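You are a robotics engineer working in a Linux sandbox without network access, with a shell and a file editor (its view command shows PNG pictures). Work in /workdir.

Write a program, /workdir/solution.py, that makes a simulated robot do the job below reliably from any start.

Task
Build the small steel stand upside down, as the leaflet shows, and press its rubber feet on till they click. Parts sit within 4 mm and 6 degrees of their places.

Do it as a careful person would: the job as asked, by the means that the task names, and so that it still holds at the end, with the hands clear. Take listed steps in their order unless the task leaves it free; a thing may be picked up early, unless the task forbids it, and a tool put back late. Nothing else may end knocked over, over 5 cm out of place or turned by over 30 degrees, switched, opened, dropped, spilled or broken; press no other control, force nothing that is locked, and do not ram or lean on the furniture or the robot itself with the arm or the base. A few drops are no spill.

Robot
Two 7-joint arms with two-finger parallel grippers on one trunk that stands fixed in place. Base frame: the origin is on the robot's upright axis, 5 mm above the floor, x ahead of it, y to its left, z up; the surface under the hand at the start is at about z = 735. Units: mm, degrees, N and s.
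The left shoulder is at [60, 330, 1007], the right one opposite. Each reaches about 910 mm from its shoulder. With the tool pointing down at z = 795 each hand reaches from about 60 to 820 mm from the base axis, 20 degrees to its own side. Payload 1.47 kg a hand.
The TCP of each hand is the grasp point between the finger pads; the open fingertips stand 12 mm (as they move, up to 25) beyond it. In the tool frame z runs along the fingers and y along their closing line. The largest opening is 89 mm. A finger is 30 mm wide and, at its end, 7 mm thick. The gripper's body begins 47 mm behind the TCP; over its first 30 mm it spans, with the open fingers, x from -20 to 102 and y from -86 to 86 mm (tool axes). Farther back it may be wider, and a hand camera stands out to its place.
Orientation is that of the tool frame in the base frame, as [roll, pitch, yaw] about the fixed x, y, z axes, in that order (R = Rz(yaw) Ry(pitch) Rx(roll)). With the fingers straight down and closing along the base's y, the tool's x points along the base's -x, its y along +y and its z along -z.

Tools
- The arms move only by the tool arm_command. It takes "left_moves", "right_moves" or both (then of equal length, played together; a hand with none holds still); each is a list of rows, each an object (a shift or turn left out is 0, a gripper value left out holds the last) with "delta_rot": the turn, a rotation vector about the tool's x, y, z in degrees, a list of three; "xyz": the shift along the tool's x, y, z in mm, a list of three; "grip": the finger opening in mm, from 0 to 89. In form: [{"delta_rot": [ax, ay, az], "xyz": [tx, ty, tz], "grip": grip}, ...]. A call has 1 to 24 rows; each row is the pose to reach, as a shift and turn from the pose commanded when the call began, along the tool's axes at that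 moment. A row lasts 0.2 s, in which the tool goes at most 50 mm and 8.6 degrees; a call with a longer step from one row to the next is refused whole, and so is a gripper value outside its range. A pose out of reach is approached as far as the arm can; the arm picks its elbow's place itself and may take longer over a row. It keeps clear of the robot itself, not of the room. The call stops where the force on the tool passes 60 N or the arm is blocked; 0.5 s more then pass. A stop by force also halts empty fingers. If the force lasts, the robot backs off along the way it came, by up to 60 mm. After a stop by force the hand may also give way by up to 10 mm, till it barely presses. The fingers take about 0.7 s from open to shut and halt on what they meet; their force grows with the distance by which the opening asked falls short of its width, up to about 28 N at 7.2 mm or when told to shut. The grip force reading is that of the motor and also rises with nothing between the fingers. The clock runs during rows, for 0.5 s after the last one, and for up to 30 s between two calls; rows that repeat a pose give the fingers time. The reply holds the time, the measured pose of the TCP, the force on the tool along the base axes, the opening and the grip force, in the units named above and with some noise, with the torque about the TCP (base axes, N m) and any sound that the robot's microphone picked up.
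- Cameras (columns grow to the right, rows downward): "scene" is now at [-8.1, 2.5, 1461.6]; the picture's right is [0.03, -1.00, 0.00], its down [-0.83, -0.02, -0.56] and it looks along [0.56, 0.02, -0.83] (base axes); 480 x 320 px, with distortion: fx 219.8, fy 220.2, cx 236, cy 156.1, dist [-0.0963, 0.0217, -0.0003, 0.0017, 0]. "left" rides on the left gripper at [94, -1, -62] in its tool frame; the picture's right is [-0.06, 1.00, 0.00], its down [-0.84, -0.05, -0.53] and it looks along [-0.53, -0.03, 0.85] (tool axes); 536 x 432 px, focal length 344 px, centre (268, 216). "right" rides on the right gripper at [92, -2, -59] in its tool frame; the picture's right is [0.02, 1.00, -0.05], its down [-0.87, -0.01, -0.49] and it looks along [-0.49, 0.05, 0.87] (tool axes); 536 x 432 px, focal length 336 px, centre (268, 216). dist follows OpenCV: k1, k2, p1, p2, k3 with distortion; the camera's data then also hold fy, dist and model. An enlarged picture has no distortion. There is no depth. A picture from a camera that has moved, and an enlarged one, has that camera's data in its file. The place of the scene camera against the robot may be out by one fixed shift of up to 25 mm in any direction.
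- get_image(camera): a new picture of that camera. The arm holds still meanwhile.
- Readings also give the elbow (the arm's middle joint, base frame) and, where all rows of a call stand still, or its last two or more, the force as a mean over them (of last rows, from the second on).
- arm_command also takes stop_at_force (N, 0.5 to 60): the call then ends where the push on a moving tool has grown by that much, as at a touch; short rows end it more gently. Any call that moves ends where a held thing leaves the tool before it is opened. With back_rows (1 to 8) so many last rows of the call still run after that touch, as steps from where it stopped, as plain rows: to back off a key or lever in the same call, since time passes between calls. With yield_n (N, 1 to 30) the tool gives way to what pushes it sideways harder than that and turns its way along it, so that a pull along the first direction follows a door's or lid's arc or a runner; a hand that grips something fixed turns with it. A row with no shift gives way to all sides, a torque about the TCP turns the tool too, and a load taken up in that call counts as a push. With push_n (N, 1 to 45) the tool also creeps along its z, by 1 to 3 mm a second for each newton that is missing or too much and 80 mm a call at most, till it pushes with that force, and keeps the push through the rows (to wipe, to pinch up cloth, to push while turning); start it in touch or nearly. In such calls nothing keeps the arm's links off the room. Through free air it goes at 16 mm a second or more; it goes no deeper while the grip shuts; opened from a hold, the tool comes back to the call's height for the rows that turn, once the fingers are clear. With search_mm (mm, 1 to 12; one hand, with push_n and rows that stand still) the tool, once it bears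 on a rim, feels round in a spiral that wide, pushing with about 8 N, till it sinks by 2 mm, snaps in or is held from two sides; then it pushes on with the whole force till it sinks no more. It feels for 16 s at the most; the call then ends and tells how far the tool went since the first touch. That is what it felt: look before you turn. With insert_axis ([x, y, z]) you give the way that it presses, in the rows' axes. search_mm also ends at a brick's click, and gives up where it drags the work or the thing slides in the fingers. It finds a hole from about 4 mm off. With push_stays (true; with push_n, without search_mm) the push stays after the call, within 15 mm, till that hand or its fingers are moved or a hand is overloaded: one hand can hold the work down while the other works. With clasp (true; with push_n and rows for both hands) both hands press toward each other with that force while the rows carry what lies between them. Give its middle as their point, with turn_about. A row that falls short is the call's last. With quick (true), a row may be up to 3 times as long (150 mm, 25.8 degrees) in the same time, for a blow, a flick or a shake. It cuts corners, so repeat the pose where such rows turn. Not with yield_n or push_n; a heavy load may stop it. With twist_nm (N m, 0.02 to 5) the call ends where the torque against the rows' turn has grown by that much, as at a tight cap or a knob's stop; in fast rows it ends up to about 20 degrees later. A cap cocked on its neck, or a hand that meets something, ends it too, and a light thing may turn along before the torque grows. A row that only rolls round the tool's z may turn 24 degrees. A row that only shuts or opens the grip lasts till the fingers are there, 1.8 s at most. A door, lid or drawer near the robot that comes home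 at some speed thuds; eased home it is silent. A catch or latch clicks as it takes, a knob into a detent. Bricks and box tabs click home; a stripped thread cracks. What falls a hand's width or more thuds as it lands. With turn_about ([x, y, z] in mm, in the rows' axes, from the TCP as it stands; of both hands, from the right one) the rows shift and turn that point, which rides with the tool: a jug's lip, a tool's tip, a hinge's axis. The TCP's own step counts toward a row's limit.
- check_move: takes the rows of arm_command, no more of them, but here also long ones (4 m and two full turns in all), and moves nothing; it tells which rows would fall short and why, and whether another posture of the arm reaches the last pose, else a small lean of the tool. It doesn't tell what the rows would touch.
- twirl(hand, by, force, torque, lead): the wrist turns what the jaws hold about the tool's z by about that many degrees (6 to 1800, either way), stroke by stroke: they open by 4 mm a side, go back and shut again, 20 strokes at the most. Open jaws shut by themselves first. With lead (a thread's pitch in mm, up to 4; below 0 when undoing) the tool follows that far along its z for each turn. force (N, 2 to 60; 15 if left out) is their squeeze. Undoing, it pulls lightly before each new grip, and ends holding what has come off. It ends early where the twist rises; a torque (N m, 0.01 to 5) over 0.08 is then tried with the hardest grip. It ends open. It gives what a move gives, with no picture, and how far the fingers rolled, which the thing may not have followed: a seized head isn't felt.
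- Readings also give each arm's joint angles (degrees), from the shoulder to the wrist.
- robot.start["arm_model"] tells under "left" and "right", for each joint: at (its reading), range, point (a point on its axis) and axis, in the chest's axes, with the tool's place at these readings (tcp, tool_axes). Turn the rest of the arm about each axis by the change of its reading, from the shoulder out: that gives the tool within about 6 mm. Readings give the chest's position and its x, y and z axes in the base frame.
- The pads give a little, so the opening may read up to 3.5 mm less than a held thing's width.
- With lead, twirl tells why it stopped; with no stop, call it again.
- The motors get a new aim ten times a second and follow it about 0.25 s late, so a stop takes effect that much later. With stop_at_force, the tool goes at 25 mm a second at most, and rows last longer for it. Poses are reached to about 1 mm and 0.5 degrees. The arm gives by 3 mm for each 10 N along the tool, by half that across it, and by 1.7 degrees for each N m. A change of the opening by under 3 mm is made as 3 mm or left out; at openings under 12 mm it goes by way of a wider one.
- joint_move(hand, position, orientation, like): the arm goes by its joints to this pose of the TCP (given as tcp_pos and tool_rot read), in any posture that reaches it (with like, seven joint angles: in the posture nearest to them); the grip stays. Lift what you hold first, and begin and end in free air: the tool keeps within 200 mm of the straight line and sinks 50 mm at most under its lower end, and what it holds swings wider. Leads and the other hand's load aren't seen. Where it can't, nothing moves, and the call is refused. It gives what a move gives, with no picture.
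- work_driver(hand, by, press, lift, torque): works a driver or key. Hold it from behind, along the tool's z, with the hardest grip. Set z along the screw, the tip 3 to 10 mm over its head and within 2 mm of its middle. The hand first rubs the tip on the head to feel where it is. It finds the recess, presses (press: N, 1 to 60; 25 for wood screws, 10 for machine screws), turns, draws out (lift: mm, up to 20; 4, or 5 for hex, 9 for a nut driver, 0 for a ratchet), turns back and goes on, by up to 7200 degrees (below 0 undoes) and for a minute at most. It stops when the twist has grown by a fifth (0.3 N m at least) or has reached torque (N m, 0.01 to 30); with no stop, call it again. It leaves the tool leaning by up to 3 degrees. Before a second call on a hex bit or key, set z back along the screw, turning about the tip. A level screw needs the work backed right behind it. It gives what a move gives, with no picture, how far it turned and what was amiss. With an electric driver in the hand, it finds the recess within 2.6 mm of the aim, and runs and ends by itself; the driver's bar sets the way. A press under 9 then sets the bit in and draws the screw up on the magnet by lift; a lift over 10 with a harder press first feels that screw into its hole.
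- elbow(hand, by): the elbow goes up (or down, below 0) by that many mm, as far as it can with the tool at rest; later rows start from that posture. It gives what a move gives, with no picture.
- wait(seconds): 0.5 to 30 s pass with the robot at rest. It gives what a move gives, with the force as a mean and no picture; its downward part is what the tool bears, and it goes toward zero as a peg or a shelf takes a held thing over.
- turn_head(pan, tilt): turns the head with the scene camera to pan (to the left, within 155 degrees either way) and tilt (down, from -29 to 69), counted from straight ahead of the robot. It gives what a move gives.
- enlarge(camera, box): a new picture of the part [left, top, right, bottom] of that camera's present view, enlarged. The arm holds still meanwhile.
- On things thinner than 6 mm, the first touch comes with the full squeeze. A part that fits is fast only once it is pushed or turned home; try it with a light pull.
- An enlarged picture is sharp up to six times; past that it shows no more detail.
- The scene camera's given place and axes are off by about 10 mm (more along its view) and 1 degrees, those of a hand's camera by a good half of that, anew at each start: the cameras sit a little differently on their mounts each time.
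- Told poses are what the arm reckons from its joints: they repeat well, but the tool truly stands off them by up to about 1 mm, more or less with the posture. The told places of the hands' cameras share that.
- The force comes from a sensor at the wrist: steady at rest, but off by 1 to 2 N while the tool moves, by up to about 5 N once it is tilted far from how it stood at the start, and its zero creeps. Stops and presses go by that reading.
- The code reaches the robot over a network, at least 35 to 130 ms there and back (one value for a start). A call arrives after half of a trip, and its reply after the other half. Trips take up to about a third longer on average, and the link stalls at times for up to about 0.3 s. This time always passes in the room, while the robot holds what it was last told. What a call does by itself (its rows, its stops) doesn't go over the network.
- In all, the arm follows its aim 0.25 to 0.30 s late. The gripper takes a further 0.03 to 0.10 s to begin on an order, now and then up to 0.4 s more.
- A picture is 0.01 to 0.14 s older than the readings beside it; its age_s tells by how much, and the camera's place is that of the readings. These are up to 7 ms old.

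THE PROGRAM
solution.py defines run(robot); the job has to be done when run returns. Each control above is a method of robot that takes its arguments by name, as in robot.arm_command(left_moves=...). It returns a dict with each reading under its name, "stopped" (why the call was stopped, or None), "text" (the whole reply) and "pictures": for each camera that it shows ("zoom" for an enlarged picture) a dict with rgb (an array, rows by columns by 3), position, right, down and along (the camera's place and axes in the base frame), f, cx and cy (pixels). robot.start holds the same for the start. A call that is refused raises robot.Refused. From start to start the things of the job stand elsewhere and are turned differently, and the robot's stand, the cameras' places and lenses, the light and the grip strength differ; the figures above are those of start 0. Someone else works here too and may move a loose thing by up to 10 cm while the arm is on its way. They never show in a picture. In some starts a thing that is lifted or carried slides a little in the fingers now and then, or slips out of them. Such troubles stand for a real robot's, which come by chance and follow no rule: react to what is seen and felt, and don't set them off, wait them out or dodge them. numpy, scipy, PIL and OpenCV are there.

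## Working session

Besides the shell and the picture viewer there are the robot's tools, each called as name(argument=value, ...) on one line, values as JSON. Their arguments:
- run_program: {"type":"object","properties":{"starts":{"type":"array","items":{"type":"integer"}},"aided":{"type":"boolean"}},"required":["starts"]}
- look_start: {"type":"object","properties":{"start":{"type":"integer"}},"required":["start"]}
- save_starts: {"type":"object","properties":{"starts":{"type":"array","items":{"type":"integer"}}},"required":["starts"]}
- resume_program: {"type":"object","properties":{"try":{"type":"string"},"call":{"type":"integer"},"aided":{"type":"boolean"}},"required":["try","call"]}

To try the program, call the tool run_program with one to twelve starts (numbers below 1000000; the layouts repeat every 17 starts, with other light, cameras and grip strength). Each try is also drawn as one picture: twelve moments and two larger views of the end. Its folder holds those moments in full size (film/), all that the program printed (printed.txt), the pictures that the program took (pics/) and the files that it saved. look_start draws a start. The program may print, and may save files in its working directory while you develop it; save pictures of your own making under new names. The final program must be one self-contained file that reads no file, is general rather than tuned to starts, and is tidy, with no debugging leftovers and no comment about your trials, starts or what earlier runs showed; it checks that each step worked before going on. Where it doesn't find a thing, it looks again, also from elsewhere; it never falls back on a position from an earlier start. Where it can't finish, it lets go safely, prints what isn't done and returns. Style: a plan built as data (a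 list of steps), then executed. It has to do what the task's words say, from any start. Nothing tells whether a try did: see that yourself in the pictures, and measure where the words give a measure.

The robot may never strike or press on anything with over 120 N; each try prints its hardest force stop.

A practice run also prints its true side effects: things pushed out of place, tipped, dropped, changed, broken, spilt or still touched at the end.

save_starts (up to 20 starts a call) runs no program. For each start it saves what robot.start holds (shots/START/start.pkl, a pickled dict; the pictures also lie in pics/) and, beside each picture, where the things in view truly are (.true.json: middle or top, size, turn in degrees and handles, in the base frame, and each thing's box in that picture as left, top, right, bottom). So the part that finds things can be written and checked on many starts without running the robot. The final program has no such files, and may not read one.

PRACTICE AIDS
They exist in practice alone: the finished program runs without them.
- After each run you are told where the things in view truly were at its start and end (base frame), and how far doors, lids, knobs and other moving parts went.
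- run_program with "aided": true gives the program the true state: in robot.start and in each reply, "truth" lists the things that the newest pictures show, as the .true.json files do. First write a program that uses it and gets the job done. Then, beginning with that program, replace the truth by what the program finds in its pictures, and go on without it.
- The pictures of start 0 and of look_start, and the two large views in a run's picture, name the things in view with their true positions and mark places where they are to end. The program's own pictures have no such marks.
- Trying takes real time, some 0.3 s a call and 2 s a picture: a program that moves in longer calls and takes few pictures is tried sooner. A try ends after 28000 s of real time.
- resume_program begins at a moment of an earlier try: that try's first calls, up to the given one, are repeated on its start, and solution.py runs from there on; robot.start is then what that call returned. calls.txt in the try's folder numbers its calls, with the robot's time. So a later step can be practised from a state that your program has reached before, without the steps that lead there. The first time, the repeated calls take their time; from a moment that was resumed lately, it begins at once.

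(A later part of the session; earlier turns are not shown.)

```bash
cd /workdir/runs/012_start17 && grep -v "^    \|^> feel\|^> line_up\|^> thread\|^> find_mouths" trace.txt | sed 's/  */ /g' | cut -c1-190 | awk 'NR>2' | head -150
```

```text
> find_frame (real 0)
< find_frame [462.5 -49.5 747. ] z[0. 0. 1.] yaw -83.5 s 0.9504 [ 1.37 -3.73 3.51][ 0.16 -0.22 0.14] [ 2.79 1.69 -18.47][-0.23 -0.37 0.1 ]
> find ('leg', 0) (real 65)
< find [ 619. -333. 828.]t0 [475. 252. 828.]t0 [551. 261. 828.]t0 [ 544. -341. 828.]t0
> find ('long rail', 1) (real 68)
< find [428. 119. 754.]t1 [441. 178. 754.]t0
> find ('short rail', 2) (real 69)
< find [ 503. -247. 752.]t0 [ 300. -140. 753.]t1
> find ('foot', 3) (real 70)
< find [ 334. -396. 756.]t2 [ 598. -382. 756.]t0 [366. 278. 755.]t0 [431. 309. 755.]t0
> find ('sleeve', 4) (real 71)
< find [ 360. -294. 766.]t0 [ 635. -199. 766.]t1 [619. 57. 766.]t3 [266. 248. 767.]t0
> make_room (real 77)
> fit ('leg', 1) (real 80)
> inspect leg [ 618.98 -332.54 828.15] (real 80)
 FIT 5 inspect leg sup 0.77 d [ 0.51 0.97 -0.24] [-0.15 -0.1 0.6 ] pics [26]
< inspect [ 619.49 -331.57 827.91] [ 619.5 -331.6 747.1] z[-0. 0. 1.] yaw 6.6
> pick leg cost 0.0 right w19 lean 0 [ 0. 0. 153.] open 39/33 (real 90)
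 FIT 6 pick leg sup 0.79 d [-0.47 0.3 -0.32] [-0. -0. -0.05] pics [27]
< feel False [ 0.18 0.47 -0.07] [-0.11 0.09 0.21]
< feel False [ 0.3 -0.3 -0.6] [-0.1 -0.01 0. ]
> insert leg 1 (real 99)
 FIT 7 insert leg sup 0.63 d [-0.31 -0.02 3.4 ] [-0.07 0.15 0.1 ] pics [29]
 FIT 8 find_mouths frame sup 0.75 d [-0.77 -0.16 -1.25] [ 0.03 -0.03 0.18] pics [28]
< find_mouths [-0.25 0.75 33.9 ]
 FIT 9 insert leg sup 0.58 d [ 0.22 -0.15 0.1 ] [0.07 0.05 0.04] pics [30]
 FIT 10 find_mouths frame sup 0.57 d [-0.2 -0.53 -1.36] [ 0.05 -0.02 0.16] pics [28, 30]
< find_mouths [-0.55 0.14 33.79]
< line_up [[0.12, 0.11, -0.18]]
< feel False [-0.25 0.47 0.02] [-0.05 -0.03 -0.06]
 FIT 11 thread leg sup 0.61 d [-0.06 -0.19 -0.13] [ 0.13 -0.02 -0.05] pics [31]
< thread leg True
< feel False [0.18 0.02 0.44] [ 0.17 0.12 -0.01]
< line_up [[-0.24, -0.11, 0.24]]
< feel False [-0.32 -0.18 0.94] [ 0.01 -0.2 -0.11]
 FIT 12 insert leg sup 0.78 d [ 0.05 0.48 -0. ] [-0.02 0.03 0.04] pics [32]
< insert leg 1 off [-0.56 0.45 -0.57] tilt 0.1
> fit ('leg', 2) (real 136)
> inspect leg [ 543.59 -341.07 828.19] (real 136)
 FIT 13 inspect leg sup 0.77 d [ 0.46 0.5 -0.66] [-0.01 -0.1 0.08] pics [34]
< inspect [ 544.05 -340.56 827.54] [ 544. -340.5 908.3] z[ 0. -0. -1.] yaw 6.6
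< trouble fit there is no way to grasp the leg
!! fit leg 2: there is no way to grasp the leg
> recover (real 140)
> fit ('leg', 2) (real 141)
> inspect leg [475.42 252. 828.26] (real 141)
 FIT 14 inspect leg sup 0.79 d [-0.85 1.02 -0.76] [ 0.06 -0.31 0.94] pics [36]
< inspect [474.57 253.02 827.5 ] [474.6 253. 746.7] z[-0. 0. 1.] yaw 6.6
> pick leg cost 0.0 left w19 lean 0 [ 0. 0. 153.] open 39/33 (real 146)
 FIT 15 pick leg sup 0.79 d [ 1.4 -1.02 -0.16] [-0. -0. -0.04] pics [37]
< feel False [ 0.03 0.39 -0.83] [ 0.12 -0.19 0.12]
< feel False [ 0.6 -0.1 0.7] [0.1 0.01 0. ]
> insert leg 2 (real 158)
 FIT 16 insert leg sup 0.63 d [ 0.68 0.59 -0.39] [ 0.13 -0.44 -0.17] pics [39]
 FIT 17 find_mouths frame sup 0.76 d [ 0.87 -0.28 0.15] [-0.02 -0. -0.19] pics [38]
< find_mouths [-0.19 -0.89 35.15]
 FIT 18 insert leg sup 0.66 d [-0.76 0.36 2.78] [-0.02 0.33 0.17] pics [40]
 FIT 19 find_mouths frame sup 0.75 d [ 1.08 -0.18 0.22] [-0.02 0.02 -0.09] pics [38, 40]
< find_mouths [-0.05 -1.09 35.21]
< line_up [[0.73, 0.18, -0.14]]
< feel False [-0.31 -0.09 0.26] [ 0.18 -0.2 0.03]
 FIT 20 thread leg sup 0.62 d [ 0.05 -0.26 0.24] [0.04 0.07 0.18] pics [41]
< thread leg True
< feel False [-0.66 0.1 0.13] [-0.02 -0.06 -0.06]
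< line_up [[0.36, -0.58, 0.74]]
< feel False [ 0.24 -0.1 0.93] [ 0.17 0.06 -0.16]
 FIT 21 insert leg sup 0.75 d [-0.39 -0.06 0.39] [-0.07 -0.12 0.37] pics [42]
< insert leg 2 off [-0.29 -1.03 -0.17] tilt 0.1
> fit ('leg', 3) (real 204)
> inspect leg [550.94 260.66 827.64] (real 204)
 FIT 22 inspect leg sup 0.77 d [-0.81 0.27 0.92] [0.15 0.05 0.65] pics [44]
< inspect [550.13 260.94 828.56] [550.1 260.9 747.8] z[ 0. -0. 1.] yaw 6.4
> pick leg cost 0.0 left w19 lean 0 [ 0. 0. 153.] open 39/33 (real 208)
 FIT 23 pick leg sup 0.78 d [ 1.39 -0.06 -0.57] [-0. -0. -0.05] pics [45]
< feel False [ 0.27 -0.27 0.43] [-0.21 0.08 0. ]
< feel False [ 0. -0.4 -0.2] [ 0.01 -0.1 -0. ]
> insert leg 0 (real 218)
 FIT 24 insert leg sup 0.68 d [0.05 0.31 2.99] [ 0.11 -0.34 -0.27] pics [47]
 FIT 25 find_mouths frame sup 0.75 d [ 0.35 -0.73 -0.32] [ 0.01 -0.01 -0.02] pics [46]
< find_mouths [-0.69 -0.43 35. ]
 FIT 26 insert leg sup 0.67 d [-0.48 0.96 0.57] [-0.12 0.32 0.34] pics [48]
 FIT 27 find_mouths frame sup 0.74 d [ 0.74 -1. -0. ] [-0.01 -0. -0.07] pics [46, 48]
< find_mouths [-0.91 -0.85 35.31]
< line_up [[-1.98, 0.4, 0.12]]
< feel False [ 0.23 0.13 -0.6 ] [-0.14 -0.02 0.14]
 FIT 28 thread leg sup 0.63 d [ 0.14 -0.3 -0.13] [ 0.09 -0.04 -0.05] pics [49]
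< thread leg True
< feel False [ 0.22 -0.08 0.23] [ 0.02 -0.2 -0.2 ]
< line_up [[0.26, 0.33, -0.37]]
< feel False [ 0.12 -0.28 1.43] [ 0.22 -0.18 -0.2 ]
 FIT 29 insert leg sup 0.65 d [ 0.29 -0.9 0.71] [-0.44 0.11 -0.19] pics [50]
< insert leg 0 off [-0.26 -1.73 0.64] tilt 0.3
> fit ('leg', 4) (real 259)
> inspect leg [ 544.05 -340.56 827.54] (real 259)
 FIT 30 inspect leg sup 0.58 d [-0.29 0.63 0.01] [ 0.59 0.28 -0.16] pics [52, 53, 54]
< inspect [ 543.76 -339.93 827.54] [ 543.8 -339.9 746.8] z[ 0. -0. 1.] yaw 6.4
> pick leg cost 0.0 right w19 lean 0 [ 0. 0. 153.] open 39/33 (real 272)
 FIT 31 pick leg sup 0.78 d [ 0.02 0. -0.26] [-0. -0. 0.01] pics [55]
< feel False [-0.19 0.22 -0.07] [-0.07 -0.21 0.05]
< feel False [ 0.4 -0.3 0.4] [ 0.01 -0.1 0. ]
> insert leg 3 (real 282)
 FIT 32 insert leg sup 0.63 d [ 0.82 -0.2 -0.49] [-0.32 0.02 0.06] pics [57]
 FIT 33 find_mouths frame sup 0.74 d [ 0.04 0.34 -0.73] [ 0.01 -0.05 0.15] pics [56]
< find_mouths [ 0.34 0. 34.1 ]
 FIT 34 insert leg sup 0.67 d [-0.86 -0.03 0.64] [0.04 0.16 0.02] pics [58]
 FIT 35 find_mouths frame sup 0.79 d [-0.26 0.1 -0.64] [ 0.03 -0.05 0.14] pics [56, 58]
< find_mouths [ 0.07 0.27 34.19]
< line_up [[0.03, 0.15, -0.04]]
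< feel False [-0.04 0.42 -0.44] [-0.03 -0.1 0.21]
 FIT 36 thread leg sup 0.63 d [ 0.35 -0.03 -0.21] [ 0.08 -0.34 0.06] pics [59]
< thread leg True
< feel False [-0.11 -0.32 -0.14] [ 0.02 0.25 -0.34]
< line_up [[0.25, 0.06, -0.04]]
< feel False [-0.11 0.28 0.66] [-0.05 -0.06 -0.14]
 FIT 37 insert leg sup 0.83 d [-0.04 0.29 0.03] [-0.01 -0.02 0.13] pics [60]
< insert leg 3 off [-0.02 0.78 -0.82] tilt 0.1
> fit ('long rail', 1) (real 314)
> inspect long rail [428.47 119.15 754.24] (real 314)
 FIT 38 inspect long rail sup 0.66 d [-0.3 0.83 -1.75] [-0.65 -0.42 0.11] pics [62]
< inspect [428.18 119.98 752.5 ] [428.2 120. 745.9] z[ 0. -0. 1.] yaw 14.1
> pick long rail cost 0.5 right w30 lean 0 [10. 0. 27.] open 38/44 (real 317)
 FIT 39 pick long rail sup 0.56 d [-0.17 -0.02 0.51] [ 0. -0. 0.03] pics [63]
< feel False [ 0.49 0.4 -0.05] [ 0.19 0.05 -0.01]
< feel True [-0.2 0.2 0. ] [-0. -0. -0.]
< trouble pick the long rail did not come up freely
< trouble fit the long rail did not come up freely
!! fit long rail 1: the long rail did not come up freely
> recover (real 327)
> forget long rail [428.28 120.53 788.06] (real 328)
> fit ('long rail', 1) (real 330)
> inspect long rail [440.77 177.53 754.05] (real 330)
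 FIT 40 inspect long rail sup 0.62 d [-0.36 0.83 -1.56] [-0.37 -0.46 0.13] pics [65]
< inspect [440.41 178.36 752.49] [440.4 178.4 745.9] z[-0. -0. 1.] yaw 14.7
> pick long rail cost 0.1 right w30 lean 0 [10. 0. 27.] open 50/44 (real 332)
 FIT 41 pick long rail sup 0.56 d [-0.23 0.32 0.39] [ 0. -0. 0.] pics [66]
< feel False [0.24 0.38 1.58] [-0.02 -0.31 -0.08]
< feel False [-1.2 -1. -4.2] [-0. 0.41 0. ]
> insert long rail 1 (real 345)
 FIT 42 insert long rail sup 0.61 d [-2.22 -0.51 3.82] [-0.01 0.21 -0.1 ] pics [71]
 FIT 43 find_mouths leg_end sup 0.93 d [-0.56 -0.35 -0.28] [0. 0.02 0.03] pics [67, 68, 69, 70]
 FIT 44 find_mouths leg_end sup 0.93 d [-0.07 -1.06 0.02] [0.16 0.09 0.05] pics [67, 68, 69, 70]
< find_mouths [-0.67 -0.59 58.48] [ 0.04 -0.13 58.13]
 FIT 45 insert long rail sup 0.55 d [ 0.13 -0.14 0.04] [-0.14 0.19 -0.03] pics [72]
 FIT 46 find_mouths leg_end sup 0.85 d [-0.06 0.03 0.01] [-0.06 -0.05 -0.02] pics [67, 68, 69, 70, 72]
 FIT 47 find_mouths leg_end sup 0.84 d [-0.02 -0.06 -0.15] [ 0.11 -0. -0. ] pics [67, 68, 69, 70, 72]
< find_mouths [-0.65 -0.53 58.49] [ 0.03 -0.2 57.98]
< line_up [[0.3, 0.7, -0.1], [0.57, 0.7, -0.79]]
< feel False [-0.09 -0.7 -0.1 ] [ 0.09 -0.03 0.07]
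< line_up [[-0.01, -0.07, 0.17], [0.26, -0.04, 0.19]]
< feel False [-0.42 -0.06 -0.02] [-0. -0.04 0.07]
```

```bash
cd /workdir/runs/012_start17 && sq(){ sed 's/  */ /g; s/\[ /[/g' | cut -c1-230; }; grep -A12 "FIT 27 " trace.txt | grep "^    l" | sq; echo; grep -A200 "FIT 48 " trace.txt | grep -v "^> feel\|^> line_up\|pic " | sq | tail -42
```

```text
 l #150 t=231.2 [528.8 64.7 943.9] tilt [-0.3 0.3] yaw -83.8 q [30 14 0 103 0 63 -55] d498 ey269 F [0.1 -0.3 -0.6] o 18.9 
 l #151 t=232.2 [528.3 63.7 945. ] tilt [0.4 0.1] yaw -83.3 q [30 14 0 102 0 63 -54] d500 ey269 F [0.2 -0.3 -1. ] o 18.9 
 l #152 t=233.2 [529.1 64.2 944.9] tilt [-0.1 -0.1] yaw -83.3 q [30 14 0 103 0 63 -54] d498 ey270 F [0.2 -0.3 -0.7] o 18.9 
 l #153 t=234.2 [528.4 63.8 944.3] tilt [-0.3 0.3] yaw -83.8 q [30 14 0 103 0 63 -55] d499 ey269 F [0.2 -0.4 -0.7] o 18.9 
 l #154 t=235.3 [529.2 64.3 944.2] tilt [-0.1 -0.1] yaw -83.3 q [30 14 0 103 0 63 -54] d498 ey269 F [-0.1 -0.2 -0.9] o 18.9 
 l #155 t=236.3 [528.1 63.9 944.6] tilt [0.1 0.6] yaw -83.8 q [30 15 0 102 0 64 -54] d501 ey269 F [0.3 -0.5 -1. ] o 18.9 
 l #156 t=238.1 [528.9 64.2 935.4] tilt [-0.2 0.1] yaw -83.4 q [30 15 0 104 0 62 -54] d495 ey268 F [-0.7 -0.6 -1.2] o 18.9 

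 r #299 t=416.7 [520.3 134.8 1047.6] tilt [29.4 -5.1] yaw 80.0 q [-3 26 53 91 -4 48 -35] d540 ey-296 F [0.2 0.3 0.6] o 44.2 
 r #301 t=418.6 [479.8 303.8 1048.8] tilt [26.1 -15.1] yaw 59.9 q [37 41 33 62 -24 52 7] d610 ey-171 F [0.3 0.3 0.7] o 44.2 
 r #303 t=420.6 [302.1 282.3 1049.6] tilt [25.8 -15.1] yaw 60.0 q [38 17 36 96 -23 42 24] d520 ey-227 F [0.3 0.3 0.9] o 44.2 
> find ('long rail', 51) (real 422)
< find [426. 131. 753.]t0
 r #305 t=424.1 [303.1 126.1 1048.8] tilt [21.3 -17.8] yaw 48.8 q [30 -14 32 126 2 39 13] d407 ey-319 F [0.6 0.3 0.4] o 44.2 
 r #306 t=425.5 [302.3 -31.4 1048.9] tilt [16.2 -20.8] yaw 37.3 q [30 -41 20 146 11 47 6] d312 ey-392 F [0.6 -0.2 0.3] o 44.2 
 r #307 t=426.9 [301. -187. 1049.] tilt [11.2 -23.5] yaw 25.8 q [24 -65 6 158 5 61 1] d253 ey-423 F [0.4 0.3 0.6] o 44.2 
 r #308 t=428.4 [301.2 -344.1 1050.7] tilt [6.3 -26.4] yaw 14.4 q [9 -77 -13 160 -8 70 -10] d242 ey-384 F [0.6 0.2 0.8] o 44.2 
 r #309 t=429.8 [300.4 -501.5 1050.4] tilt [1.2 -29.3] yaw 3.0 q [-1 -70 -34 153 -22 65 -20] d276 ey-356 F [0.4 0.2 0.5] o 44.2 
 r #310 t=430.8 [301. -539.4 1050.1] tilt [0.1 -29.9] yaw -0.1 q [-1 -66 -38 150 -24 62 -22] d292 ey-357 F [0.3 0.2 0.6] o 44.2 
 r #312 t=432.3 [429.3 -525.1 1049.6] tilt [-0.2 -29.8] yaw -0.1 q [15 -42 -41 141 -20 46 -14] d336 ey-406 F [0.7 0.5 0.4] o 44.2 
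 r #313 t=433.3 [460.1 -522.1 1049.2] tilt [0.1 -30.3] yaw -0.1 q [19 -36 -43 138 -18 42 -14] d351 ey-411 F [0.5 0.2 0.5] o 44.2 
 r #315 t=435.1 [598.9 -506. 1049.7] tilt [-0.1 -29.9] yaw 0.1 q [45 -6 -64 117 8 37 -25] d445 ey-368 F [0.4 0.2 0.2] o 44.2 
 r #317 t=437.0 [583.8 -370.5 1048.8] tilt [10. -28.4] yaw 19.8 q [47 -16 -52 125 0 38 -27] d415 ey-394 F [0.4 0.3 0.3] o 44.2 
 r #319 t=439.0 [455.3 -406.3 1049. ] tilt [19.4 -23. ] yaw 40.3 q [36 -44 -48 137 -11 54 -44] d362 ey-468 F [0.6 0.6 0.6] o 44.2 
 r #321 t=440.6 [296.9 -424.3 1049.8] tilt [19.4 -22.9] yaw 39.9 q [14 -74 -37 150 -15 76 -45] d296 ey-426 F [0.6 0.5 0.6] o 44.2 
 r #322 t=441.6 [296.5 -424.8 1050. ] tilt [19.5 -22.7] yaw 39.9 q [14 -74 -38 150 -15 76 -45] d297 ey-426 F [0.2 0.4 0.5] o 44.2 
 r #324 t=443.2 [305.1 -364.6 1049.6] tilt [23.8 -15.2] yaw 57.7 q [25 -71 -35 150 -12 78 -51] d300 ey-467 F [0.7 0.2 0.5] o 44.2 
 r #325 t=444.6 [315.1 -304.9 1049.9] tilt [28.5 -7.3] yaw 75.5 q [38 -67 -37 148 -9 77 -59] d311 ey-509 F [0.3 0.2 0.8] o 44.2 
 r #326 t=445.6 [315.9 -290. 1049.4] tilt [29.2 -5.2] yaw 79.9 q [41 -65 -37 147 -8 77 -61] d313 ey-516 F [0.4 0.5 1. ] o 44.2 
 r #328 t=447.3 [316.1 -289.9 1049.5] tilt [29.2 -5.2] yaw 79.9 q [-4 -48 -10 146 23 82 -94] d313 ey-327 F [0.4 0.5 1. ] o 44.2 
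 r #329 t=448.7 [426.9 -268.9 1048.4] tilt [27. -12.6] yaw 64.3 q [-2 -31 -3 138 29 65 -80] d349 ey-328 F [0.3 0.2 1. ] o 44.2 
 r #330 t=449.7 [453.9 -262.8 1049.7] tilt [25.8 -15.3] yaw 60.0 q [-2 -28 -1 136 30 60 -76] d357 ey-327 F [0.4 0.3 0.8] o 44.2 
 r #332 t=451.6 [594.1 -247.3 1048.3] tilt [25.8 -15. ] yaw 60.0 q [0 0 0 111 31 58 -74] d469 ey-330 F [0.2 0.2 0.3] o 44.2 
 r #334 t=453.6 [574.6 -87.9 1049.7] tilt [26.1 -14.8] yaw 59.9 q [10 1 10 111 26 48 -55] d467 ey-312 F [0.6 0.2 0.9] o 44.2 
 r #336 t=455.3 [436.8 -104.9 1048.2] tilt [26.1 -15.1] yaw 59.9 q [10 -26 12 137 32 48 -55] d351 ey-333 F [0.7 0.2 0.4] o 44.2 
 r #338 t=456.9 [385.8 -117.4 1049.1] tilt [27.7 -6.4] yaw 77.7 q [14 -32 6 139 31 60 -71] d344 ey-351 F [0.3 0.2 0.6] o 44.2 
 r #339 t=458.3 [333.5 -129.3 1049.3] tilt [29.2 3.2] yaw 95.9 q [18 -36 0 141 30 71 -87] d337 ey-371 F [0.3 0.1 1. ] o 44.2 
 r #340 t=459.3 [322.2 -132. 1050. ] tilt [29.3 5.4] yaw 99.7 q [19 -36 -2 141 30 74 -90] d337 ey-375 F [0.4 0.3 1. ] o 44.2 
 r #342 t=460.9 [302.7 26.7 1048. ] tilt [29.4 5.1] yaw 100.1 q [27 -24 15 133 37 59 -75] d370 ey-350 F [0.6 0.2 0.7] o 44.2 
 r #343 t=461.9 [304.3 25.7 1049.4] tilt [29.5 4.9] yaw 100.0 q [27 -24 15 133 37 59 -75] d371 ey-351 F [0.2 0.3 0.7] o 44.2 
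 r #345 t=463.8 [463.5 45.6 1048.6] tilt [29.7 5.2] yaw 100.0 q [23 4 11 106 31 62 -80] d489 ey-293 F [0.3 0.2 1. ] o 44.2 
 r #347 t=465.7 [578.3 61.6 1049.3] tilt [29.5 -5.3] yaw 80.1 q [24 19 8 88 24 55 -60] d548 ey-265 F [0.2 0.2 0.7] o 44.2 
 r #349 t=467.8 [538.9 229.7 1048.6] tilt [25.8 -14.7] yaw 60.2 q [46 32 3 71 6 48 -15] d593 ey-185 F [0.4 0.4 0.8] o 44.2 
 r #351 t=469.7 [400.1 214.4 1048.4] tilt [26.3 -15.1] yaw 59.8 q [53 11 5 102 0 37 -2] d501 ey-242 F [0.5 0.3 0.7] o 44.2 
 r #353 t=471.5 [241.8 195.6 1049. ] tilt [26.2 -15.3] yaw 59.9 q [60 -5 12 121 -9 35 19] d429 ey-304 F [0.5 0.3 0.6] o 44.2 
 r #355 t=473.5 [223. 354.8 1047.6] tilt [25.8 -15. ] yaw 60.0 q [70 25 12 82 -20 47 30] d565 ey-166 F [0.4 0.2 1.1] o 44.2 
 r #357 t=475.4 [358.9 379.9 1055. ] tilt [28.9 -18.9] yaw 64.8 q [61 38 12 64 -19 46 13] d607 ey-132 F [-35.3 -14.9 -16.4] o 44.2 
 r #358 t=476.6 [353.3 378.4 1054.7] tilt [26.9 -18. ] yaw 65.7 q [62 38 11 62 -18 50 12] d612 ey-129 F [-2.9 1.4 0.1] o 44.2 ['stopped in row 3 (left hand): the force on the tool passed its limit at 85 N (the readings']
< trouble fit the right arm stopped in row 3 (left hand): the force on the tool passed its limit at 85 N (the readings are from after the stop) (hand on the other arm); the commanded pose is now the measured one
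!! fit long rail 1: the right arm stopped in row 3 (left hand): the force on the tool passed its limit at 85 N (the readings are from after the stop) (hand on the other arm); the commanded pose is now the measured one
```

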